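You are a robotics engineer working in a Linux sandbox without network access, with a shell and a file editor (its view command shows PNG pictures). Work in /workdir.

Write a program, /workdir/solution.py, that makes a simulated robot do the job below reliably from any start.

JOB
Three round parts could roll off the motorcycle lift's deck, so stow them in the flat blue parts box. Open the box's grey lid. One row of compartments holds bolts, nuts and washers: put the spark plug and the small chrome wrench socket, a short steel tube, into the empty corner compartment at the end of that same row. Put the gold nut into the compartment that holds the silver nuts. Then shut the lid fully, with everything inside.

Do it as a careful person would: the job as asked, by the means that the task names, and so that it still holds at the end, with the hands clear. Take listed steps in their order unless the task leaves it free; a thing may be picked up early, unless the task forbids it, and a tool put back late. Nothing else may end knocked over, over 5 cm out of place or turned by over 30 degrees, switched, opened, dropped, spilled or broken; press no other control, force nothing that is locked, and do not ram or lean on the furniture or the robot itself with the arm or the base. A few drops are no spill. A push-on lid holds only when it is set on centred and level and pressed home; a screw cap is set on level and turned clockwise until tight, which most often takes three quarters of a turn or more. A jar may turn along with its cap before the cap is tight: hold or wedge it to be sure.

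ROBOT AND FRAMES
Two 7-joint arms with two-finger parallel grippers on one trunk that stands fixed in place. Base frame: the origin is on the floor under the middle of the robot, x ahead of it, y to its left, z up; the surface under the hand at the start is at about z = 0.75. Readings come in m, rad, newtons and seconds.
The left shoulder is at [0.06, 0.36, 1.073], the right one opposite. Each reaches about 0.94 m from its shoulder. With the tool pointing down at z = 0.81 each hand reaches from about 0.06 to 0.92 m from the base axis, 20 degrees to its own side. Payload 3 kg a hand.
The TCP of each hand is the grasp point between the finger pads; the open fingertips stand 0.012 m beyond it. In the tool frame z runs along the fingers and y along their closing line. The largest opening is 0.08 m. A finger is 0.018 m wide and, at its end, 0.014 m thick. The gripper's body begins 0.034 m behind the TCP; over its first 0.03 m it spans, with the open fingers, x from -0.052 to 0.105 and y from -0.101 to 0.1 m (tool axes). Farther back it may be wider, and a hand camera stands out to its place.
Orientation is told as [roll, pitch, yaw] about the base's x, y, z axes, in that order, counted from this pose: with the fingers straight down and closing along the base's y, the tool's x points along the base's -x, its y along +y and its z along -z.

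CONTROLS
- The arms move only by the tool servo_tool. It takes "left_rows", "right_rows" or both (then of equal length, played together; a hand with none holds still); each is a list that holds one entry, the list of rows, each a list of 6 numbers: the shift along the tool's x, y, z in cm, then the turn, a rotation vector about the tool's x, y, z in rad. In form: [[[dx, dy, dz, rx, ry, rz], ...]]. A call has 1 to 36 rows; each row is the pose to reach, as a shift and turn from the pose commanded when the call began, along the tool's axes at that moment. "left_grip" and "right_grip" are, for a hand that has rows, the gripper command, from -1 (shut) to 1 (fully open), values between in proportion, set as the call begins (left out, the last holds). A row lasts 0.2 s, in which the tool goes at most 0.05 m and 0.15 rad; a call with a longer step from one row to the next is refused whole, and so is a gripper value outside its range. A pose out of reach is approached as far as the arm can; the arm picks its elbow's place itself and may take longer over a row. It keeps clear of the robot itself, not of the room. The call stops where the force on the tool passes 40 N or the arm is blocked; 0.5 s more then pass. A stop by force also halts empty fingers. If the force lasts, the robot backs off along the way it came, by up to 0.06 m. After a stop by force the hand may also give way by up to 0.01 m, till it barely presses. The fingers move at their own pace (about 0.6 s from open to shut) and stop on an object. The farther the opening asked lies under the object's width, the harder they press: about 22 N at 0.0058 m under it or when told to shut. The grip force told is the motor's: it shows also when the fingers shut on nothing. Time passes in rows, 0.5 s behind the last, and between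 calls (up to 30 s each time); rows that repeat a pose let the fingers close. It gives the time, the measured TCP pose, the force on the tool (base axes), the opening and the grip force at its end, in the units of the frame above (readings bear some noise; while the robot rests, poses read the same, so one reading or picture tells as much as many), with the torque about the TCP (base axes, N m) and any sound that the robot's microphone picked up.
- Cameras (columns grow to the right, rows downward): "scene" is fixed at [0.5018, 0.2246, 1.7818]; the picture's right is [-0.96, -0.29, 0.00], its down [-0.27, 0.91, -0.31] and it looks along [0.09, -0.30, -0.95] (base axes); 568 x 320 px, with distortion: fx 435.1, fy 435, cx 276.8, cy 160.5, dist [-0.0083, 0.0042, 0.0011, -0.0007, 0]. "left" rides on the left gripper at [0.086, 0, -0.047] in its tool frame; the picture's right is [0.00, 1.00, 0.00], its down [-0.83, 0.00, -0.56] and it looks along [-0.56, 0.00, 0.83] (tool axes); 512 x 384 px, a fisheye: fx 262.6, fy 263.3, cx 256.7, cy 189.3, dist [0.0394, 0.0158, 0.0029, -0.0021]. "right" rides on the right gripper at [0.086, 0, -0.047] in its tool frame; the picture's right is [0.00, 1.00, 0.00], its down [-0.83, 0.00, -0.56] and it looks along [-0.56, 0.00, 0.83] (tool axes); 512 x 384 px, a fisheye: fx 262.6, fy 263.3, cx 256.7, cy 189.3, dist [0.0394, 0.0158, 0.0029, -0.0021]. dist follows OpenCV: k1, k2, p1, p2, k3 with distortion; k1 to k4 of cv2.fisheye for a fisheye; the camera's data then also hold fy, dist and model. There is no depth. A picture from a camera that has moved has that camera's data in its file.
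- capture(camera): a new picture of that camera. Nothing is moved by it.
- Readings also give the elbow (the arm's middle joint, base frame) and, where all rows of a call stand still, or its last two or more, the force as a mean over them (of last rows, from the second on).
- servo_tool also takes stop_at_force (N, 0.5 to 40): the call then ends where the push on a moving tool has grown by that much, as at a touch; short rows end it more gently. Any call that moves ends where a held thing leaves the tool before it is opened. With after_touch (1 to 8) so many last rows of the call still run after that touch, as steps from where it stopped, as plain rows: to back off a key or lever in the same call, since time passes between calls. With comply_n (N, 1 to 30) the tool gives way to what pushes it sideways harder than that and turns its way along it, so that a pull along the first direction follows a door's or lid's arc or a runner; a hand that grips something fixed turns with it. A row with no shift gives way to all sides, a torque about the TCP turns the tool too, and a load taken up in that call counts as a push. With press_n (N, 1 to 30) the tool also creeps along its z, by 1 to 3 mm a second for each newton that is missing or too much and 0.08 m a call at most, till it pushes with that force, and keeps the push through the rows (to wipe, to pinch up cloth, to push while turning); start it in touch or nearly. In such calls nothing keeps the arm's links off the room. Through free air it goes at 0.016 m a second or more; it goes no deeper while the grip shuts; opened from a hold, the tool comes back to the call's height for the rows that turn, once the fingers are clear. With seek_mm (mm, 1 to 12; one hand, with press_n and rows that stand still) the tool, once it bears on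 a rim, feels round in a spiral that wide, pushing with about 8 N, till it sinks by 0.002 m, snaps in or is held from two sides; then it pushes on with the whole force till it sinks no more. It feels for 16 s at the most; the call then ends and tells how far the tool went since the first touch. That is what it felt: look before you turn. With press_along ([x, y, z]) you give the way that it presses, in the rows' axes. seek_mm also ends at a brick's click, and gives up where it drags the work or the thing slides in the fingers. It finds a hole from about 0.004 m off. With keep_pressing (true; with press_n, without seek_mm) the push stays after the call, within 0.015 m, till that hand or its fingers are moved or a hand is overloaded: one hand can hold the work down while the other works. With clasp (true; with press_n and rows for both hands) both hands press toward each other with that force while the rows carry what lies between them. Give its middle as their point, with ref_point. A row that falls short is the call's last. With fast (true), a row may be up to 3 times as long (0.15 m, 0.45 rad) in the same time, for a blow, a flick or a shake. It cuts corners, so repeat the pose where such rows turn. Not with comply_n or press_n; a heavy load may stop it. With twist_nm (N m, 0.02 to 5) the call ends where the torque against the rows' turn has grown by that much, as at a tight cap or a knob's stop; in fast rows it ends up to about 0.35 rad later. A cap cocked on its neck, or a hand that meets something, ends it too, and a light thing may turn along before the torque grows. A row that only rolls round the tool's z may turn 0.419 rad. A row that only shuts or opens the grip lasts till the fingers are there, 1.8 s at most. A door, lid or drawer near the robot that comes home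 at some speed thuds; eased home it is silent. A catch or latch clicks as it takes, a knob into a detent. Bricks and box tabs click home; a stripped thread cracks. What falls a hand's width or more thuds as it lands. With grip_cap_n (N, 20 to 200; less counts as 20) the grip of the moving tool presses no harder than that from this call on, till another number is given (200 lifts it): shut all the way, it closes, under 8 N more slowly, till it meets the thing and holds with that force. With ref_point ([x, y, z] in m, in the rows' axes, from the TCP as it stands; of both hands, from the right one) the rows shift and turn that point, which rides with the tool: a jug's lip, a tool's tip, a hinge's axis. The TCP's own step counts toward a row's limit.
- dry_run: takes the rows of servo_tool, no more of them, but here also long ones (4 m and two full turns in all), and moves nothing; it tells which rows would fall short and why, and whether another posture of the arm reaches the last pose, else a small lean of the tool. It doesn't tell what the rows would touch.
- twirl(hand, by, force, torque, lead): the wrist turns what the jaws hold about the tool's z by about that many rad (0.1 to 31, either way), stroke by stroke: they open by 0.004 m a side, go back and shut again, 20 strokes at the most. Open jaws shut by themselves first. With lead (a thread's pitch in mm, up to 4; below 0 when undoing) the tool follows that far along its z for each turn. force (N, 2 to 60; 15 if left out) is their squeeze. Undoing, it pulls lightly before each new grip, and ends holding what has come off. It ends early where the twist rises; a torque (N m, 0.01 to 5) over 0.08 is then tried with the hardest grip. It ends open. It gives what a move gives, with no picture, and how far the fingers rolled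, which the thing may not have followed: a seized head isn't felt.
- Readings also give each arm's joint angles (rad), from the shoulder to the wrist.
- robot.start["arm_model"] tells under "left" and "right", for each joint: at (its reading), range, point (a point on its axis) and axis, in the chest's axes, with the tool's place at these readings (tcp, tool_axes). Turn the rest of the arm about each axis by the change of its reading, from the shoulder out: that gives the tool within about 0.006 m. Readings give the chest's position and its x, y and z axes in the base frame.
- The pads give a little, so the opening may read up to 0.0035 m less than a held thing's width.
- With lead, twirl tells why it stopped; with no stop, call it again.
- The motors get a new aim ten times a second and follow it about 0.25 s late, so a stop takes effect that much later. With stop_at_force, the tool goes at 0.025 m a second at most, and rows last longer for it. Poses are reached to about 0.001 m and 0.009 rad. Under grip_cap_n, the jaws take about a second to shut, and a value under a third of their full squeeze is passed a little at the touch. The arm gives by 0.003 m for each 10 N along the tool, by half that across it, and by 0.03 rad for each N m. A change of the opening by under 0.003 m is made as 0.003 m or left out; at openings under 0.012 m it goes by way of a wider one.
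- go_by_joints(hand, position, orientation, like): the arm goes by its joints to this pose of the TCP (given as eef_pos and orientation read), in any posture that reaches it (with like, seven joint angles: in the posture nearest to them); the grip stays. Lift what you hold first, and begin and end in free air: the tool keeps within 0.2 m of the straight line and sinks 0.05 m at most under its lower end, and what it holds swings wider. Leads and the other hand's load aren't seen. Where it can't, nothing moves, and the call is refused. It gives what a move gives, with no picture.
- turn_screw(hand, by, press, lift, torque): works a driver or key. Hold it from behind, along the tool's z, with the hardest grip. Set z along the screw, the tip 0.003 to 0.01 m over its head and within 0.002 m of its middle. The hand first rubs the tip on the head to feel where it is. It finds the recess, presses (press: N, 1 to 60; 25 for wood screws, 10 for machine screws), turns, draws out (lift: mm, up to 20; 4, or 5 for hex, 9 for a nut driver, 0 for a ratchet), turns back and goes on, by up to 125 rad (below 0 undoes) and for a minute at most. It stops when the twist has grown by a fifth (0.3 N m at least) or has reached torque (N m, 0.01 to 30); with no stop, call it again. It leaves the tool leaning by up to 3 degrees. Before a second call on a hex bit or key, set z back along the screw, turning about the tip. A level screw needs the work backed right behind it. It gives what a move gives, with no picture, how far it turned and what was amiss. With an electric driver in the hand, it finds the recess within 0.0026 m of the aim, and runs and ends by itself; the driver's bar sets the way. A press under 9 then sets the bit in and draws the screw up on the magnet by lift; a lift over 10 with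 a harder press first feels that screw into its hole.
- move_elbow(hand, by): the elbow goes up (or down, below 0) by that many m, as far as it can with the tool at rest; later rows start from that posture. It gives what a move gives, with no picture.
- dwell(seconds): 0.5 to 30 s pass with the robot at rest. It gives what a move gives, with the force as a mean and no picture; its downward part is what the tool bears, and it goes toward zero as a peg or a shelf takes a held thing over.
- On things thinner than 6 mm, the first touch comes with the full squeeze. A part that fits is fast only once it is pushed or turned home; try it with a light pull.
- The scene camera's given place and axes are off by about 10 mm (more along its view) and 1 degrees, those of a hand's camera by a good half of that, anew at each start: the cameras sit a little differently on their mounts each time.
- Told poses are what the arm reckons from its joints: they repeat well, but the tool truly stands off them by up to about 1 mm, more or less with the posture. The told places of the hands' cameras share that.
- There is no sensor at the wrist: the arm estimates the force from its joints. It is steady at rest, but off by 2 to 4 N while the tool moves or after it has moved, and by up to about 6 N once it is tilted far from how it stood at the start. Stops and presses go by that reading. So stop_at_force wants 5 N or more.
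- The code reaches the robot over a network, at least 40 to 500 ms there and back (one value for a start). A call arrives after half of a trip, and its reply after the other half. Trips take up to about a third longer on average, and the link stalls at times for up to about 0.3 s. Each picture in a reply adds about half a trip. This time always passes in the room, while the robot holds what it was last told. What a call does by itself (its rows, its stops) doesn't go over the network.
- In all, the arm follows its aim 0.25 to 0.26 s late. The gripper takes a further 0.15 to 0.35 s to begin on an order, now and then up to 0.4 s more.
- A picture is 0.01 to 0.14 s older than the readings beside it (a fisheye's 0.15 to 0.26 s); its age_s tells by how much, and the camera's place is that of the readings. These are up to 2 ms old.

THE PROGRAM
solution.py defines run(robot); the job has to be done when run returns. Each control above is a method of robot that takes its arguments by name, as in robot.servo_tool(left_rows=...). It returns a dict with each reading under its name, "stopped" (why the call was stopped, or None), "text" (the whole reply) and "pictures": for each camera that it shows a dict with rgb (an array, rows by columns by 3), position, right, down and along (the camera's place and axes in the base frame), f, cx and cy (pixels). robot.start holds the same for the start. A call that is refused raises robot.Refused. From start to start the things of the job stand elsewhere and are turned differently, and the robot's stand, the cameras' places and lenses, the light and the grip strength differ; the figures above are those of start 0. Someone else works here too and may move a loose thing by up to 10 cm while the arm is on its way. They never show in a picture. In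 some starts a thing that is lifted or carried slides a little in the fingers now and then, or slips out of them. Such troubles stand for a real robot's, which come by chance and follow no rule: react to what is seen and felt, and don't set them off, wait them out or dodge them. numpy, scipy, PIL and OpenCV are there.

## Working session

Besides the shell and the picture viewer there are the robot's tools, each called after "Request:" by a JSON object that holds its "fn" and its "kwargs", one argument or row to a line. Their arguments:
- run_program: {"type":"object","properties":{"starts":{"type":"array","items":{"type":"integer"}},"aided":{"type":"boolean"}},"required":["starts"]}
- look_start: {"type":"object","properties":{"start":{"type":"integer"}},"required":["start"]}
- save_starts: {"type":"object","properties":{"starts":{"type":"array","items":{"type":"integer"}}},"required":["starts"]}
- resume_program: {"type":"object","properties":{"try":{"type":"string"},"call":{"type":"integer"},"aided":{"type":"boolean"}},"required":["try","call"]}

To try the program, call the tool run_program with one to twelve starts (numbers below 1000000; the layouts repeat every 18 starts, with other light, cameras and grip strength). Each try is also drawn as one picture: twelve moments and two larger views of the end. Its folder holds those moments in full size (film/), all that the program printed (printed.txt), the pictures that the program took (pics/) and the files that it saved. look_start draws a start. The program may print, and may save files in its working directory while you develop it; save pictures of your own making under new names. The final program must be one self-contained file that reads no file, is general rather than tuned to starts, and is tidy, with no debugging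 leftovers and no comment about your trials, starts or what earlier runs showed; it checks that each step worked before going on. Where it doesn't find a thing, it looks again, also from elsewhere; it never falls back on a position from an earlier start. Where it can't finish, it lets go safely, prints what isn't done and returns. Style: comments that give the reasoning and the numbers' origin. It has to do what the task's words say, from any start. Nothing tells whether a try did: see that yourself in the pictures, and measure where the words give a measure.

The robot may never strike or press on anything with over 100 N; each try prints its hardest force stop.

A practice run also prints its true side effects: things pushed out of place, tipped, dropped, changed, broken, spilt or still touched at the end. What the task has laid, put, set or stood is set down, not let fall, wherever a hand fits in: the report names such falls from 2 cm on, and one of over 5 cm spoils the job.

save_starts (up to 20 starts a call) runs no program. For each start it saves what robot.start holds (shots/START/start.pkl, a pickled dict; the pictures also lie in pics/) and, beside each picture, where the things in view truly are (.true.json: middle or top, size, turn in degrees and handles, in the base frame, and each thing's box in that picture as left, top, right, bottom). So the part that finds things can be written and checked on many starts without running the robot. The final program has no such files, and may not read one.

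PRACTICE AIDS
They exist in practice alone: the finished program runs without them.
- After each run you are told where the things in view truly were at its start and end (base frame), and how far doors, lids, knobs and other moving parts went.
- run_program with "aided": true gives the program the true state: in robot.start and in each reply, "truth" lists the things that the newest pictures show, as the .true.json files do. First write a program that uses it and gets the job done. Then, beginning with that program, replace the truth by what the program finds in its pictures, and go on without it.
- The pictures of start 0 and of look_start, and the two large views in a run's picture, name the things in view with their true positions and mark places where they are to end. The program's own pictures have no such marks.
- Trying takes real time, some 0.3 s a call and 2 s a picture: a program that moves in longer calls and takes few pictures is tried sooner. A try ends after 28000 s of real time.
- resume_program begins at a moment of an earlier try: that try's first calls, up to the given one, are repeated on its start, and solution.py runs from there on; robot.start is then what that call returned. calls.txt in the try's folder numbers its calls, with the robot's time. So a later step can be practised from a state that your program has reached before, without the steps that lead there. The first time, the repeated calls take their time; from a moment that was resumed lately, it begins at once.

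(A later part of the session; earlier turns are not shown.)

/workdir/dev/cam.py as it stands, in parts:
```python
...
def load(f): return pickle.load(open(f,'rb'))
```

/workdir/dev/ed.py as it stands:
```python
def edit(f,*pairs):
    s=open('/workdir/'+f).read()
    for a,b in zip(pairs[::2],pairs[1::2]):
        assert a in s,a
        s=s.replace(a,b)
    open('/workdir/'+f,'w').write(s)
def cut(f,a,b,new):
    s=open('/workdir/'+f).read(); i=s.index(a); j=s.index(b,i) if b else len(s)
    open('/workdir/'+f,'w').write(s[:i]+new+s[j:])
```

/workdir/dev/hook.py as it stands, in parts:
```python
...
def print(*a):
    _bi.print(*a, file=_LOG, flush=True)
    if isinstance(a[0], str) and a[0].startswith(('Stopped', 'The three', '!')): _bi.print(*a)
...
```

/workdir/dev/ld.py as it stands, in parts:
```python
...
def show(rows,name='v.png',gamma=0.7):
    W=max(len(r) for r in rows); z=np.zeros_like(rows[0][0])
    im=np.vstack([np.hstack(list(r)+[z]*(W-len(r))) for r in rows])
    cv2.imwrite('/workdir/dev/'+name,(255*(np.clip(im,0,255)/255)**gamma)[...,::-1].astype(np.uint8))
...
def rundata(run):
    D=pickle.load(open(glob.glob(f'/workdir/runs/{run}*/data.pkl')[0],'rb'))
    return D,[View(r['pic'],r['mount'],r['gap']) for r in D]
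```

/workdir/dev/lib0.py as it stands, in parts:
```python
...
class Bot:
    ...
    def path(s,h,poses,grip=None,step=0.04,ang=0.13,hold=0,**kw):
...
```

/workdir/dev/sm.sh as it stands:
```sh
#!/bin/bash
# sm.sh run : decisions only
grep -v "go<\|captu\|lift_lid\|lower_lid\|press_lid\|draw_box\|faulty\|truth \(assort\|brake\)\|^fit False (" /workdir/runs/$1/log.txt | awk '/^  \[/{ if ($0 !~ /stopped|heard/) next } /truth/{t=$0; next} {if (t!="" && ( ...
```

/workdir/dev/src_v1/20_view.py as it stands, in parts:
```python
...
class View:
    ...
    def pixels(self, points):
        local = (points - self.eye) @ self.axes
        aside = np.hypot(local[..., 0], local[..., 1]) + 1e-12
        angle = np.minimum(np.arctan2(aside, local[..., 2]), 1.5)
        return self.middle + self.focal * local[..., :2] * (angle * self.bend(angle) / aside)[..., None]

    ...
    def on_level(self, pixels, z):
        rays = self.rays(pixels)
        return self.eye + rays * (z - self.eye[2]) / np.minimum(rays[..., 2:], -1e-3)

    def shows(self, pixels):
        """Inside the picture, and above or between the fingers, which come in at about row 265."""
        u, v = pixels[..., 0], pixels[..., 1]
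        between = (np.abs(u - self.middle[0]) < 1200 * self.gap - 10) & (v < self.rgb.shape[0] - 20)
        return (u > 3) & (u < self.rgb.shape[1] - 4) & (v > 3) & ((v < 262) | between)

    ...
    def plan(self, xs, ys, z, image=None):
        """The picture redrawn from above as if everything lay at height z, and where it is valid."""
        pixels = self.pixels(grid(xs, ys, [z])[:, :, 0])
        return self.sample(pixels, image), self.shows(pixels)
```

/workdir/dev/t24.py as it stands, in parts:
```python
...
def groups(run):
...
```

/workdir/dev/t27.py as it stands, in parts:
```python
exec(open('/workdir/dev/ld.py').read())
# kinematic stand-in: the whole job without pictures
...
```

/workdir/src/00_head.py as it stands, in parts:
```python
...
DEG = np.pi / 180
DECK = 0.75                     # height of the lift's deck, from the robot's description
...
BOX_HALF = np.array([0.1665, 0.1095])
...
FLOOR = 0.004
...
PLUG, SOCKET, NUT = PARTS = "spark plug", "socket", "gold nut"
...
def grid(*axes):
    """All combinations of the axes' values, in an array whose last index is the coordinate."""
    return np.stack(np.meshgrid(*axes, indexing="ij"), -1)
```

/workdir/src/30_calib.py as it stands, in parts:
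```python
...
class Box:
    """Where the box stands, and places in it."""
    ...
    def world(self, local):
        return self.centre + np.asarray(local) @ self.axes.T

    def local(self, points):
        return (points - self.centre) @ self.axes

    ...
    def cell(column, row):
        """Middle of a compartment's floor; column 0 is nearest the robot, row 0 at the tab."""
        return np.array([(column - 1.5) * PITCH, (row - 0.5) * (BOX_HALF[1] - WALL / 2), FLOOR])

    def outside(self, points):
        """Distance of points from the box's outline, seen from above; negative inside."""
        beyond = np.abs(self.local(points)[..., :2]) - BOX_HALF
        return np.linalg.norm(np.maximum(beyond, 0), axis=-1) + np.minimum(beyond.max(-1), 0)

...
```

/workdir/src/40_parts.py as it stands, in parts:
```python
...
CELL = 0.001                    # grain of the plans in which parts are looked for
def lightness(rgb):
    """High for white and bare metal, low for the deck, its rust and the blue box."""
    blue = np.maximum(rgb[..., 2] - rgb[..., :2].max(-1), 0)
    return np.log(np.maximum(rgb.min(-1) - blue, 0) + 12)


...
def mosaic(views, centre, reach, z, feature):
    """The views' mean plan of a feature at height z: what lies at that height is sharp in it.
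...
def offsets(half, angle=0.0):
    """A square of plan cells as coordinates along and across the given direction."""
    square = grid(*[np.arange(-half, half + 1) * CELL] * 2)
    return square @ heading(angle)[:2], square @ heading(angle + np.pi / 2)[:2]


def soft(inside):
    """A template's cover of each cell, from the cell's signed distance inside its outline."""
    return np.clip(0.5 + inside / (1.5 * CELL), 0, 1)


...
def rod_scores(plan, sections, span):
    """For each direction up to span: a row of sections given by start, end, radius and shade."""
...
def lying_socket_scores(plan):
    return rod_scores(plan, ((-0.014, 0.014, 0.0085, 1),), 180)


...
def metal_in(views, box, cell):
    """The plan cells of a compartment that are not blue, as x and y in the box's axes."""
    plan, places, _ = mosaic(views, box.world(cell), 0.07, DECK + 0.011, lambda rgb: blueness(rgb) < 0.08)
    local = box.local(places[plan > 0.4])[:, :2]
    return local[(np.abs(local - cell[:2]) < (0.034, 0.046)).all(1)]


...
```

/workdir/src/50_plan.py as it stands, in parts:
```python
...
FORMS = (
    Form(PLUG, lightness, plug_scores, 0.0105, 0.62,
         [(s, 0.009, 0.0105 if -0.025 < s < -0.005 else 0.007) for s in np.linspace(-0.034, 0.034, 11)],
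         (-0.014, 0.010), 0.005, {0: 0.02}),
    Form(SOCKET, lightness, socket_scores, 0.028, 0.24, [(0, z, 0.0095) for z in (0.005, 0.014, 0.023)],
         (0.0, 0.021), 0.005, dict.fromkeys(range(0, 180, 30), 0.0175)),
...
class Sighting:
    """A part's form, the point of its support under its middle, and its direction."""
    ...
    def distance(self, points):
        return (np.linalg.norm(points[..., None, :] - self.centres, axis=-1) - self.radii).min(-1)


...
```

```bash
cd /workdir && dev/sm.sh 016_start49; ls runs/016_start49 runs/016_start49/pics | head -30
```

```text
fit T (([0.8037, 0.0945]), (-0.16))
 truth axle nut [0.55, 0.02, 0.755] 90.0 0
match spark plug form 0 6 0.3 F [ 0.5312 -0.1086 0.75 ] 91 1.39
match socket form 1 6 0.3 F [ 0.6984 -0.0739 0.75 ] 0 2.54
match gold nut form 3 6 0.3 F [0.5505 0.0185 0.75 ] 31 1.78
match spark plug form 0 2 0.12 F [ 0.5324 -0.1098 0.75 ] 94 1.28
grip yaw 94 lean 0 w 0.02 gap 0.046 inhand [-0.014 -0. 0.006] end [0. 0. 0.009] 90 fall 0.0005 cpu 0.0
match spark plug form 0 1 0.015 F [ 0.5311 -0.1036 0.75 ] 89 1.12
 truth spark plug [0.534, -0.086, 0.758] -164.0 95
FAULT spark plug leg 0 [-0.2682 -0.2176 0.064 ]
match spark plug form 0 2 0.12 F [ 0.5333 -0.0849 0.75 ] 111 1.28
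grip yaw 111 lean 0 w 0.02 gap 0.046 inhand [-0.014 -0. 0.006] end [-0. 0. 0.009] 90 fall 0.0005 cpu 0.0
match spark plug form 0 1 0.015 F [ 0.5336 -0.0844 0.75 ] 109 1.27
 truth spark plug [0.54, -0.099, 0.758] -163.0 95
FAULT spark plug leg 0 [-0.2635 -0.1917 0.0641]
match spark plug form 0 2 0.12 F [ 0.5397 -0.0991 0.75 ] 111 1.32
grip yaw 111 lean 0 w 0.02 gap 0.046 inhand [-0.014 -0. 0.006] end [-0. -0. 0.009] 90 fall 0.0005 cpu 0.0
match spark plug form 0 1 0.015 F [ 0.5395 -0.0986 0.75 ] 110 1.26
 truth spark plug [0.676, 0.04, 0.763] 176.0 95
match spark plug form 0 3 0.06 T [0.6788 0.038 0.754 ] 90 1.21
match socket form 1 2 0.12 F [ 0.6979 -0.0742 0.75 ] 0 2.5
grip yaw 30 lean 0 w 0.0175 gap 0.044 inhand [0. 0. 0.012] end [0.024 0. 0.014] 0 fall 0.0005 cpu 0.2
match socket form 1 1 0.015 F [ 0.6989 -0.0735 0.75 ] 0 2.98
 truth socket [0.664, -0.065, 0.759] -124.0 90
FAULT socket leg 0 [-0.104 -0.1675 0.075 ]
match socket form 2 2 0.12 F [ 0.6641 -0.067 0.75 ] 145 0.96
match socket form 2 5 0.33 F [ 0.668 -0.0671 0.75 ] 145 1.09
match socket form 2 2 0.05 F [ 0.6643 -0.0661 0.75 ] 144 1.08
grip yaw 54 lean 0 w 0.027 gap 0.053 inhand [0. 0. 0.005] end [-0.024 0. 0.009] 0 fall 0.0005 cpu 0.1
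match socket form 2 1 0.015 F [ 0.6669 -0.0653 0.75 ] 146 1.04
 truth socket [0.683, -0.052, 0.758] 17.0 90
FAULT socket leg 1 [-0.1418 -0.1574 0.0631]
match socket form 2 2 0.12 F [ 0.6852 -0.0531 0.75 ] 108 0.83
match socket form 2 5 0.33 F [ 0.7228 -0.2628 0.75 ] 73 1.01
match socket form 2 2 0.05 F [ 0.7267 -0.266 0.75 ] 147 0.88
match socket form 2 5 0.33 F [0.6175 0.213 0.75 ] 89 0.99
match socket form 2 2 0.05 F [0.6664 0.2236 0.75 ] 46 0.84
match socket form 2 3 0.2 T [0.6483 0.0077 0.754 ] 91 1.06
match gold nut form 3 2 0.12 F [0.5503 0.0189 0.75 ] 31 2.04
grip yaw 121 lean 0 w 0.0185 gap 0.044 inhand [0. 0. 0.008] end [-0.017 -0.015 0.016] 180 fall 0.011 cpu 0.8
match gold nut form 3 1 0.015 F [0.5511 0.019 0.75 ] 31 1.63
 truth axle nut [0.543, 0.037, 0.759] 37.0 90
FAULT gold nut leg 0 [-0.2514 -0.0748 0.0624]
match gold nut form 3 2 0.12 F [0.5429 0.0358 0.75 ] 46 1.62
grip yaw 136 lean 0 w 0.0185 gap 0.044 inhand [0. 0. 0.008] end [-0.017 -0.015 0.016] 180 fall 0.011 cpu 1.0
match gold nut form 3 1 0.015 F [0.5441 0.0356 0.75 ] 16 1.35
 truth axle nut [0.523, 0.055, 0.755] 76.0 0
FAULT gold nut leg 0 [-0.259 -0.0579 0.0626]
match gold nut form 3 2 0.12 F [0.5234 0.0532 0.75 ] 16 1.97
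grip yaw -14 lean -24 w 0.0185 gap 0.044 inhand [ 0. -0. 0.012] end [-0.017 -0.015 0.016] 180 fall 0.011 cpu 2.0
match gold nut form 3 1 0.015 F [0.5241 0.0538 0.75 ] 18 2.01
 truth axle nut [0.552, 0.046, 0.755] 76.0 0
FAULT gold nut leg 0 [-0.2737 -0.0419 0.065 ]
match gold nut form 3 2 0.12 F [0.5519 0.0448 0.75 ] 17 1.98
grip yaw 167 lean -12 w 0.0185 gap 0.044 inhand [ 0. -0. 0.01] end [-0.017 -0.015 0.016] 180 fall 0.011 cpu 1.4
match gold nut form 3 1 0.015 F [0.5527 0.0456 0.75 ] 14 1.76
 truth axle nut [0.826, 0.025, 0.759] 88.0 0
match gold nut form 3 3 0.06 T [0.8275 0.0236 0.754 ] 30 1.76
match spark plug form 0 3 0.05 T [0.6786 0.0382 0.754 ] 90 1.2
match socket form 2 3 0.05 T [0.6482 0.0078 0.754 ] 91 1.07
match gold nut form 3 3 0.05 T [0.8274 0.0237 0.754 ] 29 1.76
proud -0.00017925780010619174
The three parts are in their compartments and the lid is shut.
runs/016_start49:
calls.txt
data.pkl
film
film.png
log.txt
pics
printed.txt
solution.py

runs/016_start49/pics:
000_left.json
000_left.png
000_right.json
000_right.png
000_scene.json
000_scene.png
004_right.json
004_right.png
006_right.json
006_right.png
009_right.json
009_right.png
011_right.json
011_right.png
014_right.json
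014_right.png
016_right.json
016_right.png
035_right.json
```

```bash
cd /workdir && cat > dev/t30.py <<'EOF'
__name__='x'
exec(open('/workdir/dev/t24.py').read())
rows=[];row=[]
for run in ['016_start49','016_start40','013_start22','013_start29']:
    last={}
    for tag,g in groups(run):
        for r,v in g:
            for t in r['truth']: last[t['name']]=t
        t=last.get('socket')
        if t is None or t['tilt']<45: continue
        c=np.array(t['centre'])
        if not('closely' in tag or 'into_box' in tag): continue
        xs=c[0]+np.arange(-0.03,0.03,0.0005); ys=c[1]+np.arange(-0.03,0.03,0.0005)
        n=0
        for r,v in g[:2]:
            if not v.shows(v.pixels(c)) or np.linalg.norm(c-v.eye)>0.3: continue
            im,valid=v.plan(xs,ys,c[2]+0.002); row.append(im); n+=1
        if n: print(run,g[0][0]['n'],tag[:30],n,c)
rows=[row[i:i+8] for i in range(0,len(row),8)][:6]
show(rows,gamma=0.8)
EOF
python dev/t30.py
```

```text
016_start49 91 look_from<look_closely<locate 2 [ 0.664 -0.065  0.759]
016_start49 105 look_from<look_closely<locate 2 [ 0.664 -0.065  0.759]
016_start49 119 look_from<look_closely<locate 2 [ 0.683 -0.052  0.758]
016_start49 133 look_from<look_closely<locate 1 [ 0.683 -0.052  0.758]
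016_start49 143 look_from<look_into_box<locate 2 [ 0.683 -0.052  0.758]
016_start49 149 look_from<look_closely<locate 2 [ 0.683 -0.052  0.758]
016_start49 163 look_from<look_closely<locate 1 [ 0.683 -0.052  0.758]
016_start49 189 look_from<look_closely<locate 1 [ 0.683 -0.052  0.758]
016_start49 207 look_from<look_into_box<locate 2 [ 0.683 -0.052  0.758]
016_start49 213 look_from<look_into_box<shut_l 2 [ 0.683 -0.052  0.758]
016_start40 79 look_from<look_closely<locate 2 [ 0.536 -0.071  0.759]
016_start40 92 look_from<look_closely<locate 2 [ 0.54  -0.046  0.759]
016_start40 107 look_from<look_into_box<locate 2 [0.657 0.041 0.763]
016_start40 113 look_from<look_closely<locate 1 [0.657 0.041 0.763]
016_start40 126 look_from<look_closely<locate 1 [0.657 0.041 0.763]
016_start40 139 look_from<look_closely<locate 1 [0.657 0.041 0.763]
016_start40 152 look_from<look_closely<locate 1 [0.657 0.041 0.763]
016_start40 166 look_from<look_into_box<locate 2 [0.657 0.041 0.763]
016_start40 172 look_from<look_into_box<shut_l 2 [0.657 0.041 0.763]
013_start22 71 look_from<look_closely<locate 2 [ 0.521 -0.113  0.758]
013_start22 85 look_from<look_closely<locate 2 [ 0.521 -0.113  0.758]
013_start29 65 look_from<look_into_box<stow 1 [ 0.614 -0.172  0.758]
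013_start29 71 look_from<look_closely<locate 2 [ 0.614 -0.172  0.758]
013_start29 85 look_from<look_closely<locate 2 [ 0.614 -0.172  0.758]
013_start29 113 look_from<look_closely<locate 2 [ 0.614 -0.172  0.758]
```

View /workdir/dev/v.png

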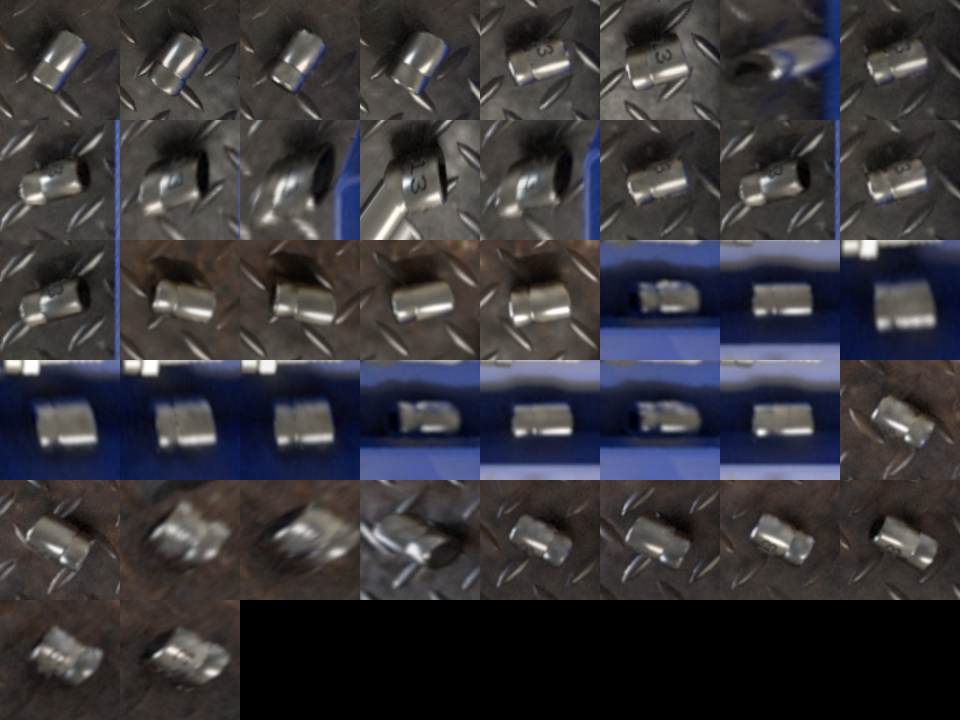

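```bash
cd /workdir && cat > dev/cache.py <<'EOF'
# cache.py RUN... : per group of views, the RGB plans at the lying socket's height
__name__='x'
exec(open('/workdir/dev/t24.py').read())
__name__='__main__'
import os
from multiprocessing import Pool
os.makedirs('/tmp/cache',exist_ok=True)
def one(run):
    if os.path.exists(f'/tmp/cache/{run}.pkl'): return
    out=[]; last={}; hw=None
    for tag,g in groups(run):
        V=[v for r,v in g]
        for r,v in g:
            for t in r['truth']: last[t['name']]=t
        if g[-1][0]['box'] is None: continue
        box=Box(*g[-1][0]['box'])
        if 'look_into_box' in tag: kind='box'; c=box.centre; reach=.18
        elif 'closely' in tag and len(g)>=2: kind='close'; c=V[1].on_level(np.array([256.,60]),DECK); reach=.12
        elif 'look_at_deck' in tag: kind='wide'; c=box.world([-.2,-.2,0]); reach=.33
        elif tag.startswith('take'): kind='last'; c=V[0].on_level(np.array([256.,180]),DECK); reach=.05
        else: continue
        if kind=='box' and hw is None: hw=cKDTree(np.vstack([metal_in(V,box,box.cell(i,j)) for i in range(4) for j in range(2)]))
        if kind=='last' and box.outside(c)<0: continue
        xs,ys=(m+np.arange(-reach-.05,reach+.05,CELL) for m in c[:2]); z=DECK+.011+FLOOR*(kind=='box')
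        places=grid(xs,ys,[z])[:,:,0]
        P=[v.plan(xs,ys,z) for v in V]
        count=sum(p[1].astype(int) for p in P)
        valid=(count>=min(2,len(V)))&(np.linalg.norm(places[...,:2]-c[:2],axis=-1)<reach)&((box.outside(places)<-.005) if kind=='box' else (box.outside(places)>.005))
        if kind=='box': valid&=hw.query(box.local(places)[...,:2])[0]>.008
        t=last['spark plug']; pl=Sighting(FORMS[0],np.r_[t['centre'][:2],z-.011],(t['yaw']-90)*DEG)
        valid&=pl.distance(places)>.005
        if 'brake cleaner can' in last:
            t=last['brake cleaner can']; valid&=np.linalg.norm(places[...,:2]-(t.get('centre') or t['top'])[:2],axis=-1)>.05
        out.append(dict(run=run,n=g[0][0]['n'],kind=kind,xs=xs,ys=ys,z=z,ims=[p[0].round().astype(np.uint8) for p in P],oks=[p[1] for p in P],eyes=[v.eye for v in V],valid=valid,
            socket=last['socket'],nut=last['axle nut'],box=g[-1][0]['box']))
    pickle.dump(out,open(f'/tmp/cache/{run}.pkl','wb'))
runs=[r.split('/')[-1] for a in sys.argv[1:] for r in sorted(glob.glob(f'/workdir/runs/{a}*')) if not r.endswith('start1')]
Pool(2).map(one,runs)
EOF
time python dev/cache.py 012 013 016; du -sh /tmp/cache; free -g | head -2
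```

```text
559M	/tmp/cache
               total        used        free      shared  buff/cache   available
Mem:               3           0           2           0           1           3
real	0m20.433s
user	0m33.431s
sys	0m4.308s
```

```bash
cd /workdir && cat > dev/t31.py <<'EOF'
exec(open('/workdir/dev/ld.py').read())
from multiprocessing import Pool
def light(k):
    def f(rgb):
        blue = np.maximum(rgb[..., 2] - rgb[..., :2].max(-1), 0)
        return np.log(np.maximum(rgb.min(-1) - k*blue, 0) + 12)
    return f
def plans(g,feature,lo=-.4,hi=.8):
    out=[]
    P=grid(g['xs'],g['ys'],[g['z']])[:,:,0]
    for im,ok,eye in zip(g['ims'],g['oks'],g['eyes']):
        values=feature(im.astype(np.float32))
        coarse = cv2.resize(values, None, fx=0.125, fy=0.125, interpolation=cv2.INTER_AREA)
        values = np.clip(values - cv2.resize(cv2.medianBlur(coarse, 5), values.shape[::-1]), lo, hi)
        out.append((values,ok/np.linalg.norm(P-eye,axis=-1)))
    return out
def mean(ps): return (sum(v*w for v,w in ps)/(sum(w for v,w in ps)+1e-9)).astype(np.float32)
def K(m): return (m/m.sum()).astype(np.float32)
def blocks(plan,L=.0125,W=.006,na=3,nb=2,keep=slice(0,3),step=10):
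    for angle in np.arange(0,180,step)*DEG:
        al,ac=offsets(24,angle)
        out=np.maximum(np.abs(al)-.0135,np.abs(ac)-.009)
        ring=cv2.filter2D(plan,-1,K(soft(np.minimum(out-.001,.006-out))))
        B=[]
        for a in (np.arange(na)-(na-1)/2)*2*L/na:
            for b in (np.arange(nb)-(nb-1)/2)*2*W/nb:
                B.append(cv2.filter2D(plan,-1,K(soft(np.minimum(L/na-np.abs(al-a),W/nb-np.abs(ac-b))))))
        yield angle,np.sort(B,0)[keep].mean(0)-ring
def contrast(plan,r=.007):
    for angle in np.arange(0,180,10)*DEG:
        al,ac=offsets(24,angle)
        out=np.maximum(np.abs(al)-.0135,np.abs(ac)-r)
        yield angle,cv2.filter2D(plan,-1,K(soft(-out))-K(soft(np.minimum(out-.001,.006-out))))
def opened(plan,n): return cv2.morphologyEx(cv2.morphologyEx(plan,cv2.MORPH_CLOSE,np.ones((3,3),np.uint8)),cv2.MORPH_OPEN,cv2.getStructuringElement(cv2.MORPH_ELLIPSE,(n,n)))
VAR={}
def evaluate(f):
    R={}
    for g in pickle.load(open(f,'rb')):
        if g['kind'] not in KINDS: continue
        t=g['socket']; lying=t['tilt']>70
        P=grid(g['xs'],g['ys']); d=np.linalg.norm(P-t['centre'][:2],axis=-1); box=Box(*g['box'])
        valid=g['valid']
        if g['kind']!='box': valid=valid&(box.local(np.dstack([P,0*d]))[...,1]<.11)
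        memo={}
        def pl(k,lo=-.4,hi=.8):
            if (k,lo,hi) not in memo: memo[k,lo,hi]=plans(g,light(k),lo,hi)
            return memo[k,lo,hi]
        for name,fn in VAR.items():
            A,M=zip(*fn(pl)); top=np.max(M,0)
            if lying and (valid&(d<.003)).any():
                m=np.where(valid&(d<.02),top,-1); i=np.unravel_index(m.argmax(),m.shape)
                a=A[int(np.argmax([x[i] for x in M]))]/DEG
                R.setdefault((g['kind'],name,'true'),[]).append((m.max(),g['run'],g['n'],round(1000*d[i],1),round((a-t['yaw'])%180-90)))
            m=np.where(valid&(d>.025),top,-1); i=np.unravel_index(m.argmax(),m.shape)
            if m.max()>-1: R.setdefault((g['kind'],name,'~false'),[]).append((m.max(),g['run'],g['n'],box.local(np.r_[P[i],0])[:2].round(2)))
    return R
def report(pats):
    R={}
    for r in Pool(2).map(evaluate,[f for p in pats for f in sorted(glob.glob(f'/tmp/cache/{p}*'))],1):
        for k in r: R.setdefault(k,[]).extend(r[k])
    for k in sorted(R):
        a=np.array([x[0] for x in R[k]])
        print(*k,len(a),np.percentile(a,[0,10,50,90,100]).round(2),*(max(R[k],key=lambda x:x[0])[1:] if k[2]=='~false' else [*min(R[k])[1:3],'dmax',max(x[3] for x in R[k]),'amax',max(abs(x[4]) for x in R[k])]))
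    return R
EOF
cat > dev/t32.py <<'EOF'
exec(open('/workdir/dev/t31.py').read())
KINDS=sys.argv[1].split(',')
VAR['corr1']=lambda pl: rod_scores(mean(pl(1)),((-0.014, 0.014, 0.0085, 1),), 180)
VAR['corr3']=lambda pl: rod_scores(mean(pl(3)),((-0.014, 0.014, 0.0075, 1),), 180)
VAR['corr3open']=lambda pl: rod_scores(opened(mean(pl(3)),7),((-0.014, 0.014, 0.0075, 1),), 180)
VAR['contrast']=lambda pl: contrast(mean(pl(3)))
VAR['contrastopen']=lambda pl: contrast(opened(mean(pl(3)),7))
VAR['blocks']=lambda pl: blocks(mean(pl(3)))
report(sys.argv[2:])
EOF
time python dev/t32.py close,last,box,wide 013_start2 016
```

```text
box blocks true 3 [0.79 0.8  0.8  0.8  0.8 ] 016_start40 172 dmax 2.4 amax 0
box blocks ~false 32 [0.07 0.12 0.48 0.62 0.65] 013_start26 68 [-0.12 -0.07]
box contrast true 3 [0.73 0.73 0.73 0.73 0.74] 016_start40 172 dmax 1.7 amax 0
box contrast ~false 32 [0.18 0.29 0.45 0.59 0.62] 013_start26 68 [-0.12 -0.04]
box contrastopen true 3 [0.72 0.72 0.72 0.72 0.73] 016_start40 172 dmax 1.7 amax 0
box contrastopen ~false 32 [0.16 0.26 0.45 0.59 0.63] 013_start26 68 [-0.12 -0.04]
box corr1 true 3 [0.84 0.84 0.86 0.86 0.86] 016_start40 172 dmax 2.0 amax 0
box corr1 ~false 32 [0.7  0.74 0.76 0.78 0.81] 013_start22 47 [0.04 0.09]
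box corr3 true 3 [0.86 0.86 0.86 0.87 0.87] 016_start40 172 dmax 1.3 amax 0
box corr3 ~false 32 [0.4  0.5  0.67 0.71 0.72] 016_start40 172 [0.11 0.09]
box corr3open true 3 [0.86 0.86 0.87 0.87 0.87] 016_start40 172 dmax 1.3 amax 0
box corr3open ~false 32 [0.4  0.47 0.68 0.74 0.76] 016_start49 143 [0.05 0.05]
close blocks true 9 [0.3  0.32 0.6  0.64 0.65] 016_start49 133 dmax 13.7 amax 17
close blocks ~false 43 [0.12 0.15 0.19 0.72 0.75] 013_start26 32 [-0.27 -0.19]
close contrast true 9 [0.38 0.39 0.64 0.68 0.68] 016_start49 119 dmax 4.6 amax 4
close contrast ~false 43 [0.14 0.17 0.21 0.68 0.69] 013_start25 32 [-0.27 -0.19]
close contrastopen true 9 [0.3  0.32 0.53 0.6  0.6 ] 016_start49 119 dmax 13.8 amax 83
close contrastopen ~false 43 [0.11 0.13 0.17 0.71 0.72] 013_start26 32 [-0.27 -0.19]
close corr1 true 9 [0.59 0.66 0.78 0.83 0.84] 016_start49 119 dmax 7.4 amax 2
close corr1 ~false 43 [0.47 0.49 0.53 0.61 0.7 ] 013_start22 85 [-0.08 -0.37]
close corr3 true 9 [0.62 0.64 0.83 0.86 0.86] 016_start49 119 dmax 5.5 amax 2
close corr3 ~false 43 [0.48 0.49 0.53 0.66 0.69] 013_start22 32 [-0.27 -0.19]
close corr3open true 9 [0.62 0.66 0.85 0.87 0.89] 016_start49 133 dmax 13.8 amax 79
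close corr3open ~false 43 [0.52 0.54 0.61 0.7  0.73] 013_start22 32 [-0.27 -0.19]
last blocks true 3 [0.35 0.36 0.42 0.47 0.48] 016_start40 83 dmax 9.6 amax 70
last blocks ~false 34 [0.12 0.14 0.21 0.64 0.66] 013_start22 38 [-0.27 -0.19]
last contrast true 3 [0.42 0.43 0.44 0.51 0.53] 016_start40 83 dmax 3.9 amax 4
last contrast ~false 34 [0.15 0.18 0.25 0.57 0.61] 016_start40 49 [-0.27 -0.18]
last contrastopen true 3 [0.31 0.31 0.32 0.41 0.44] 016_start40 83 dmax 8.2 amax 60
last contrastopen ~false 34 [0.11 0.12 0.21 0.64 0.66] 013_start26 38 [-0.27 -0.19]
last corr1 true 3 [0.61 0.61 0.62 0.71 0.73] 016_start40 83 dmax 3.9 amax 6
last corr1 ~false 34 [0.38 0.4  0.44 0.52 0.64] 016_start40 49 [-0.27 -0.18]
last corr3 true 3 [0.56 0.57 0.59 0.64 0.65] 016_start40 96 dmax 11.0 amax 76
last corr3 ~false 34 [0.4  0.42 0.46 0.6  0.68] 016_start40 49 [-0.27 -0.18]
last corr3open true 3 [0.59 0.6  0.62 0.67 0.69] 016_start40 96 dmax 10.1 amax 70
last corr3open ~false 34 [0.46 0.47 0.56 0.7  0.72] 016_start40 49 [-0.27 -0.18]
wide blocks true 6 [0.37 0.43 0.68 0.69 0.7 ] 016_start49 123 dmax 2.1 amax 6
wide blocks ~false 14 [0.37 0.4  0.71 0.75 0.76] 013_start26 5 [-0.26 -0.18]
wide contrast true 6 [0.37 0.45 0.66 0.67 0.67] 016_start49 123 dmax 3.5 amax 4
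wide contrast ~false 14 [0.37 0.39 0.65 0.7  0.71] 013_start24 5 [-0.27 -0.19]
wide contrastopen true 6 [0.31 0.38 0.63 0.64 0.65] 016_start49 123 dmax 3.5 amax 7
wide contrastopen ~false 14 [0.33 0.35 0.66 0.71 0.71] 013_start24 5 [-0.27 -0.19]
wide corr1 true 6 [0.66 0.72 0.85 0.86 0.86] 016_start49 123 dmax 4.3 amax 2
wide corr1 ~false 14 [0.68 0.7  0.71 0.74 0.76] 013_start26 5 [-0.45 -0.03]
wide corr3 true 6 [0.68 0.73 0.88 0.9  0.9 ] 016_start49 123 dmax 5.0 amax 2
wide corr3 ~false 14 [0.68 0.69 0.72 0.73 0.76] 013_start26 5 [-0.45 -0.03]
wide corr3open true 6 [0.71 0.75 0.89 0.91 0.91] 016_start49 123 dmax 3.5 amax 2
wide corr3open ~false 14 [0.71 0.72 0.75 0.77 0.8 ] 013_start26 5 [-0.45 -0.03]
real	4m55.532s
user	8m6.420s
sys	0m3.746s
```

```bash
cd /workdir && grep -h "truth spark" runs/013_start26/log.txt runs/013_start25/log.txt| head -12; python - <<'EOF'
exec(open('/workdir/dev/ld.py').read())
D,V=rundata('013_start26')
for t in D[3]['truth']: print({k:v for k,v in t.items() if k not in('box',)})
EOF
```

```text
      truth spark plug [0.53, -0.108, 0.759] -90.0 95
      truth spark plug [0.531, -0.108, 0.759] -74.0 94
      truth spark plug [0.531, -0.109, 0.804] -74.0 94
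      truth spark plug [0.679, 0.042, 0.804] -76.0 94
      truth spark plug [0.679, 0.042, 0.763] -75.0 94
      truth spark plug [0.679, 0.042, 0.763] -92.0 95
      truth spark plug [0.679, 0.042, 0.762] -92.0 95
      truth spark plug [0.53, -0.108, 0.759] -90.0 95
      truth spark plug [0.531, -0.108, 0.759] -76.0 95
      truth spark plug [0.53, -0.107, 0.805] -75.0 94
      truth spark plug [0.679, 0.043, 0.805] -70.0 94
      truth spark plug [0.679, 0.043, 0.764] -70.0 94
{'name': 'assortment box lid', 'centre': [0.803, 0.096, 0.799], 'handles': [[0.803, -0.02, 0.791]], 'moves': 'turns', 'axis': [-1.0, 0.0, 0.0], 'pivot': [0.803, 0.208, 0.788], 'now': -0.0, 'shut_open': [0.0, 115.0]}
{'name': 'spark plug', 'centre': [0.53, -0.108, 0.759], 'size': [0.02, 0.021, 0.082], 'yaw': -90.0, 'tilt': 95, 'foot_top_z': [0.745, 0.772]}
{'name': 'assortment box spare compartment', 'top': [0.678, 0.041, 0.753], 'size': [0.1, 0.074], 'yaw': 90.0}
{'name': 'socket', 'centre': [0.624, -0.145, 0.764], 'size': [0.019, 0.018, 0.028], 'yaw': -136.0, 'tilt': 0, 'foot_top_z': [0.75, 0.778]}
{'name': 'axle nut', 'centre': [0.55, 0.02, 0.755], 'size': [0.019, 0.022, 0.01], 'yaw': 90.0, 'tilt': 0, 'foot_top_z': [0.75, 0.76]}
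{'name': 'small washer', 'centre': [0.729, -0.265, 0.751], 'size': [0.018, 0.018, 0.002], 'yaw': 90.0, 'tilt': 0, 'foot_top_z': [0.75, 0.752]}
{'name': 'wire terminal', 'centre': [0.785, -0.122, 0.753], 'size': [0.02, 0.008, 0.006], 'yaw': 105.0, 'tilt': 0, 'foot_top_z': [0.75, 0.756]}
{'name': 'paint flake', 'centre': [0.468, -0.451, 0.751], 'size': [0.016, 0.011, 0.003], 'yaw': 90.0, 'tilt': 0, 'foot_top_z': [0.75, 0.753]}
{'name': 'engine mounting bolt', 'centre': [0.794, -0.524, 0.817], 'size': [0.018, 0.148, 0.016], 'yaw': 90.0, 'tilt': 1, 'foot_top_z': [0.808, 0.825]}
{'name': 'hose clip', 'centre': [0.734, -0.557, 0.755], 'size': [0.047, 0.055, 0.009], 'yaw': 115.0, 'tilt': 0, 'foot_top_z': [0.75, 0.759]}
{'name': 'brake cleaner can', 'centre': [0.403, 0.126, 0.896], 'size': [0.065, 0.065, 0.292], 'yaw': 12.0, 'tilt': 0, 'foot_top_z': [0.75, 1.042]}
{'name': 'spray button', 'centre': [0.403, 0.126, 1.053], 'moves': 'slides', 'axis': [0.0, 0.0, -1.0], 'now': -0.0, 'shut_open': [0.0, 0.003]}
{'name': 'assortment box', 'centre': [0.803, 0.096, 0.769], 'size': [0.222, 0.336, 0.038], 'yaw': 90.0, 'tilt': 0, 'foot_top_z': [0.75, 0.788]}
```

```bash
cd /workdir && python - <<'EOF'
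exec(open('/workdir/dev/ed.py').read())
edit('dev/cache.py',"(t['yaw']-90)*DEG)","90*DEG)","valid&=pl.distance(places)>.005","valid&=pl.distance(places)>(.008 if kind=='box' or abs(t['centre'][1]-box.centre[1]+.204)<.004 else .02)")
edit('dev/t31.py',"        memo={}\n","""        if not valid.any(): continue
        ii,jj=np.nonzero(valid); s=(slice(max(ii.min()-28,0),ii.max()+28),slice(max(jj.min()-28,0),jj.max()+28))
        P,d,valid=P[s],d[s],valid[s]
        memo={}
""","memo[k,lo,hi]=plans(g,light(k),lo,hi)","memo[k,lo,hi]=[(a[s],b[s]) for a,b in plans(g,light(k),lo,hi)]")
EOF
rm /tmp/cache/*; python dev/cache.py 012 013 016
cat > dev/t32.py <<'EOF'
exec(open('/workdir/dev/t31.py').read())
cv2.setNumThreads(1)
KINDS=sys.argv[1].split(',')
def like2(plan,floor,r=.0075,span=10):
    for angle in np.arange(0,180,span)*DEG:
        al,ac=offsets(23,angle)
        template=soft(np.minimum(r-np.abs(ac),.0135-np.abs(al))); window=(np.abs(al)<.019)&(np.abs(ac)<.013)
        window = (window / window.sum()).astype(np.float32)
        template = template - (template * window).sum()
        template = template / np.sqrt((template ** 2 * window).sum())
        spread = cv2.filter2D(plan * plan, -1, window) - cv2.filter2D(plan, -1, window) ** 2
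        yield angle,cv2.filter2D(plan, -1, (template * window).astype(np.float32)) / np.sqrt(np.maximum(spread, 0) + floor ** 2)
VAR['contrast']=lambda pl: contrast(mean(pl(3)))
VAR['contrast1.2']=lambda pl: contrast(mean(pl(3,-.4,1.2)))
VAR['like.2']=lambda pl: like2(mean(pl(3)),.2)
report(sys.argv[2:])
EOF
time python dev/t32.py close,last,box,wide 013_start2 016
```

```text
box contrast true 3 [0.73 0.73 0.73 0.73 0.74] 016_start40 172 dmax 1.7 amax 0
box contrast ~false 32 [0.16 0.23 0.3  0.37 0.39] 016_start49 213 [ 0.03 -0.07]
box contrast1.2 true 3 [1.02 1.03 1.03 1.04 1.05] 016_start40 172 dmax 1.6 amax 0
box contrast1.2 ~false 32 [0.22 0.3  0.38 0.51 0.55] 016_start49 213 [ 0.03 -0.07]
box like.2 true 3 [0.76 0.77 0.77 0.77 0.77] 016_start40 172 dmax 1.3 amax 0
box like.2 ~false 32 [0.23 0.26 0.41 0.55 0.56] 016_start40 172 [0.11 0.09]
close contrast true 9 [0.38 0.39 0.64 0.68 0.68] 016_start49 119 dmax 4.6 amax 4
close contrast ~false 43 [0.14 0.17 0.2  0.23 0.37] 016_start49 133 [-0.02 -0.22]
close contrast1.2 true 9 [0.43 0.44 0.7  0.72 0.73] 016_start49 119 dmax 5.5 amax 4
close contrast1.2 ~false 43 [0.14 0.17 0.2  0.25 0.43] 013_start22 85 [-0.08 -0.37]
close like.2 true 9 [0.52 0.53 0.72 0.74 0.75] 016_start49 119 dmax 5.5 amax 4
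close like.2 ~false 43 [0.28 0.3  0.35 0.39 0.55] 013_start22 85 [-0.08 -0.37]
last contrast true 3 [0.42 0.43 0.44 0.51 0.53] 016_start40 83 dmax 3.9 amax 4
last contrast ~false 34 [0.13 0.15 0.2  0.3  0.34] 013_start27 59 [-0.2  -0.25]
last contrast1.2 true 3 [0.46 0.47 0.49 0.58 0.6 ] 016_start40 83 dmax 3.8 amax 4
last contrast1.2 ~false 34 [0.13 0.16 0.21 0.36 0.4 ] 013_start27 59 [-0.2  -0.25]
last like.2 true 3 [0.5  0.51 0.51 0.56 0.58] 016_start40 83 dmax 11.0 amax 80
last like.2 ~false 34 [0.24 0.28 0.32 0.38 0.39] 013_start26 59 [-0.16 -0.23]
wide contrast true 6 [0.37 0.45 0.66 0.67 0.67] 016_start49 123 dmax 3.5 amax 4
wide contrast ~false 14 [0.36 0.37 0.41 0.44 0.44] 013_start29 75 [-0.02 -0.22]
wide contrast1.2 true 6 [0.41 0.5  0.7  0.72 0.72] 016_start49 123 dmax 3.5 amax 7
wide contrast1.2 ~false 14 [0.41 0.41 0.46 0.48 0.49] 013_start25 5 [-0.02 -0.21]
wide like.2 true 6 [0.55 0.61 0.78 0.79 0.79] 016_start49 123 dmax 3.5 amax 4
wide like.2 ~false 14 [0.55 0.57 0.59 0.61 0.62] 013_start22 75 [-0.02 -0.22]
real	0m50.003s
user	1m20.323s
sys	0m1.998s
```

```bash
cd /workdir && python - <<'EOF'
exec(open('/workdir/dev/ed.py').read())
edit('src/40_parts.py',"np.maximum(rgb.min(-1) - blue, 0)","np.maximum(rgb.min(-1) - 3 * blue, 0)",
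'''    return rod_scores(plan, ((-0.014, 0.014, 0.0085, 1),), 180)
''','''    """A light bar against a band round it. The chrome mirrors dark things too, so only the means count."""
    for angle in np.arange(0, 180, 10) * DEG:
        along, across = offsets(24, angle)
        out = np.maximum(np.abs(along) - 0.0135, np.abs(across) - 0.007)
        bar, around = soft(-out), soft(np.minimum(out - 0.001, 0.006 - out))
        yield angle, cv2.filter2D(plan, -1, (bar / bar.sum() - around / around.sum()).astype(np.float32))
''')
EOF
cat > dev/t33.py <<'EOF'
# raw scores of every form, at the true part and elsewhere, over recorded runs
__name__='x'
exec(open('/workdir/dev/t24.py').read())
__name__='__main__'
import os
from multiprocessing import Pool
cv2.setNumThreads(1)
TN={PLUG:'spark plug',SOCKET:'socket',NUT:'axle nut'}
WANT=[int(c) for c in os.environ.get('F','01234')]; KINDS=os.environ.get('K','box,close,wide,last').split(',')
def one(run):
    R={}; last={}; hw=None
    for tag,g in groups(run):
        V=[v for r,v in g]; before=dict(last)
        for r,v in g:
            for t in r['truth']: last[t['name']]=t
        if g[-1][0]['box'] is None: continue
        box=Box(*g[-1][0]['box'])
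        if 'look_into_box' in tag: kind='box'; c=box.centre; reach=.18
        elif 'closely' in tag and len(g)>=2: kind='close'; c=V[1].on_level(np.array([256.,60]),DECK); reach=.12
        elif 'look_at_deck' in tag: kind='wide'; c=box.world([-.2,-.2,0]); reach=.33
        elif tag.startswith('take'): kind='last'; c=V[0].on_level(np.array([256.,180]),DECK); reach=.06
        else: continue
        if kind=='box' and hw is None: hw=cKDTree(np.vstack([metal_in(V,box,box.cell(i,j)) for i in range(4) for j in range(2)]))
        if kind not in KINDS or kind=='last' and box.outside(c)<0: continue
        for k in WANT:
            f=FORMS[k]; t=last[TN[f.name]]
            if k==0:
                if kind=='wide' and g[0][0]['n']>30 or np.linalg.norm(c[:2]-t['centre'][:2])>reach or (kind=='box')!=(box.outside(np.array(t['centre']))<0): continue
                plan,places,count=mosaic(V,np.array(t['centre']),.08,DECK+f.seen_at+FLOOR*(kind=='box'),f.feature)
            else: plan,places,count=mosaic(V,c,reach+.03,DECK+f.seen_at+FLOOR*(kind=='box'),f.feature)
            top=np.max([m for a,m in f.scores(plan)],0); L=box.local(places)
            valid=(count>=min(2,len(V)))&(np.linalg.norm(places[...,:2]-c[:2],axis=-1)<reach)&((box.outside(places)<-.005) if kind=='box' else (box.outside(places)>.005))&(L[...,1]<BOX_HALF[1])
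            if 'brake cleaner can' in last: valid&=np.linalg.norm(places[...,:2]-last['brake cleaner can']['centre'][:2],axis=-1)>.05
            if f.name==SOCKET:
                if kind=='box': valid&=hw.query(L[...,:2])[0]>.008
                p=last['spark plug']; pl=Sighting(FORMS[0],np.r_[p['centre'][:2],DECK+FLOOR*(kind=='box')],90*DEG)
                valid&=pl.distance(places)>(.007 if kind=='box' or abs(p['centre'][1]-box.centre[1]+.204)<.004 else .02)
                valid&=np.linalg.norm(places[...,:2]-last['axle nut']['centre'][:2],axis=-1)>.018
                for n in ('wire terminal','small washer') if k==2 else ():
                    if n in last: valid&=np.linalg.norm(places[...,:2]-last[n]['centre'][:2],axis=-1)>.012
            d=np.linalg.norm(places[...,:2]-t['centre'][:2],axis=-1)
            if (valid&(d<.003)).any():
                m=np.where(valid&(d<.02),top,-1); i=np.unravel_index(m.argmax(),m.shape)
                R.setdefault((k,kind,'flat' if t['tilt']<10 else 'tilt' if t['tilt']<70 else 'side'),[]).append((m.max(),run,g[0][0]['n'],d[i]))
            m=np.where(valid&(d>.03),top,-1); i=np.unravel_index(m.argmax(),m.shape)
            if k and m.max()>-1: R.setdefault((k,kind,'~other'),[]).append((m.max(),run,g[0][0]['n'],L[i][:2].round(2)))
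            if k and kind=='box':
                cell=box.cell(2 if f.name==NUT else 0,0)
                m=np.where(valid&(d>.03)&(np.abs(L-cell)[...,:2]<(.042,.055)).all(-1),top,-1); i=np.unravel_index(m.argmax(),m.shape)
                R.setdefault((k,kind,'~cell'),[]).append((m.max(),run,g[0][0]['n'],L[i][:2].round(2)))
    return R
runs=[r.split('/')[-1] for a in sys.argv[1:] for r in sorted(glob.glob(f'/workdir/runs/{a}*')) if not r.endswith('start1')]
R={}
for r in Pool(2).map(one,runs,1):
    for k in r: R.setdefault(k,[]).extend(r[k])
pickle.dump(R,open('/tmp/R.pkl','wb'))
for k in sorted(R):
    a=np.array([x[0] for x in R[k]])
    print(*k,len(a),np.percentile(a,[0,10,50,90,100]).round(2),*(max(R[k],key=lambda x:x[0])[1:] if k[2][0]=='~' else [*min(R[k])[1:3],round(1000*max(x[3] for x in R[k]),1)]))
EOF
time F=012 python dev/t33.py 012 013 016
```

```text
0 box side 55 [0.77 0.79 0.81 0.83 0.84] 013_start32 77 4.0
0 close side 22 [0.78 0.79 0.81 0.84 0.88] 016_start49 32 2.8
0 last side 22 [0.69 0.7  0.76 0.78 0.79] 016_start40 36 7.1
0 wide side 17 [0.84 0.86 0.88 0.89 0.9 ] 016_start40 5 2.2
1 box flat 30 [0.35 0.39 0.45 0.49 0.53] 013_start34 77 1.2
1 box side 3 [0.11 0.11 0.12 0.13 0.13] 016_start40 107 7.1
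1 box ~cell 72 [0.   0.   0.07 0.11 0.13] 013_start24 89 [-0.12 -0.06]
1 box ~other 72 [0.1  0.15 0.17 0.2  0.22] 013_start32 98 [ 0.04 -0.09]
1 close flat 25 [0.04 0.38 0.51 0.68 0.73] 013_start32 41 12.1
1 close side 8 [0.05 0.07 0.1  0.12 0.13] 016_start49 91 17.1
1 close ~other 75 [0.04 0.06 0.09 0.15 0.2 ] 013_start26 32 [-0.28 -0.21]
1 last flat 19 [0.18 0.49 0.6  0.68 0.72] 016_start40 49 2.6
1 last side 3 [0.07 0.08 0.11 0.16 0.18] 016_start40 83 19.3
1 last ~other 65 [0.04 0.06 0.07 0.11 0.14] 013_start35 38 [-0.27 -0.24]
1 wide flat 18 [0.29 0.39 0.43 0.62 0.63] 012_start12 57 1.4
1 wide side 6 [0.07 0.07 0.08 0.09 0.1 ] 013_start22 75 14.7
1 wide ~other 24 [0.08 0.09 0.1  0.13 0.15] 013_start27 5 [-0.36 -0.45]
2 box flat 30 [0.32 0.33 0.38 0.42 0.43] 013_start34 90 8.6
2 box side 3 [0.73 0.73 0.73 0.74 0.74] 016_start40 172 1.7
2 box ~cell 72 [0.07 0.08 0.09 0.11 0.16] 013_start32 26 [-0.12 -0.06]
2 box ~other 72 [0.14 0.18 0.24 0.36 0.38] 013_start32 56 [0.11 0.09]
2 close flat 25 [0.12 0.15 0.18 0.3  0.34] 013_start32 41 20.0
2 close side 9 [0.31 0.34 0.62 0.66 0.67] 016_start49 133 4.6
2 close ~other 75 [0.14 0.18 0.22 0.31 0.38] 016_start49 119 [-0.08 -0.12]
2 last flat 20 [0.24 0.25 0.39 0.45 0.45] 016_start49 82 19.8
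2 last side 3 [0.44 0.45 0.47 0.53 0.54] 016_start40 83 3.9
2 last ~other 65 [0.13 0.15 0.18 0.24 0.41] 012_start5 68 [-0.08 -0.37]
2 wide flat 18 [0.1  0.12 0.15 0.18 0.28] 012_start10 5 19.8
2 wide side 6 [0.37 0.45 0.66 0.67 0.67] 016_start49 123 3.5
2 wide ~other 24 [0.26 0.29 0.35 0.4  0.52] 013_start35 5 [-0.52 -0.24]
real	1m57.255s
user	3m9.793s
sys	0m15.098s
```

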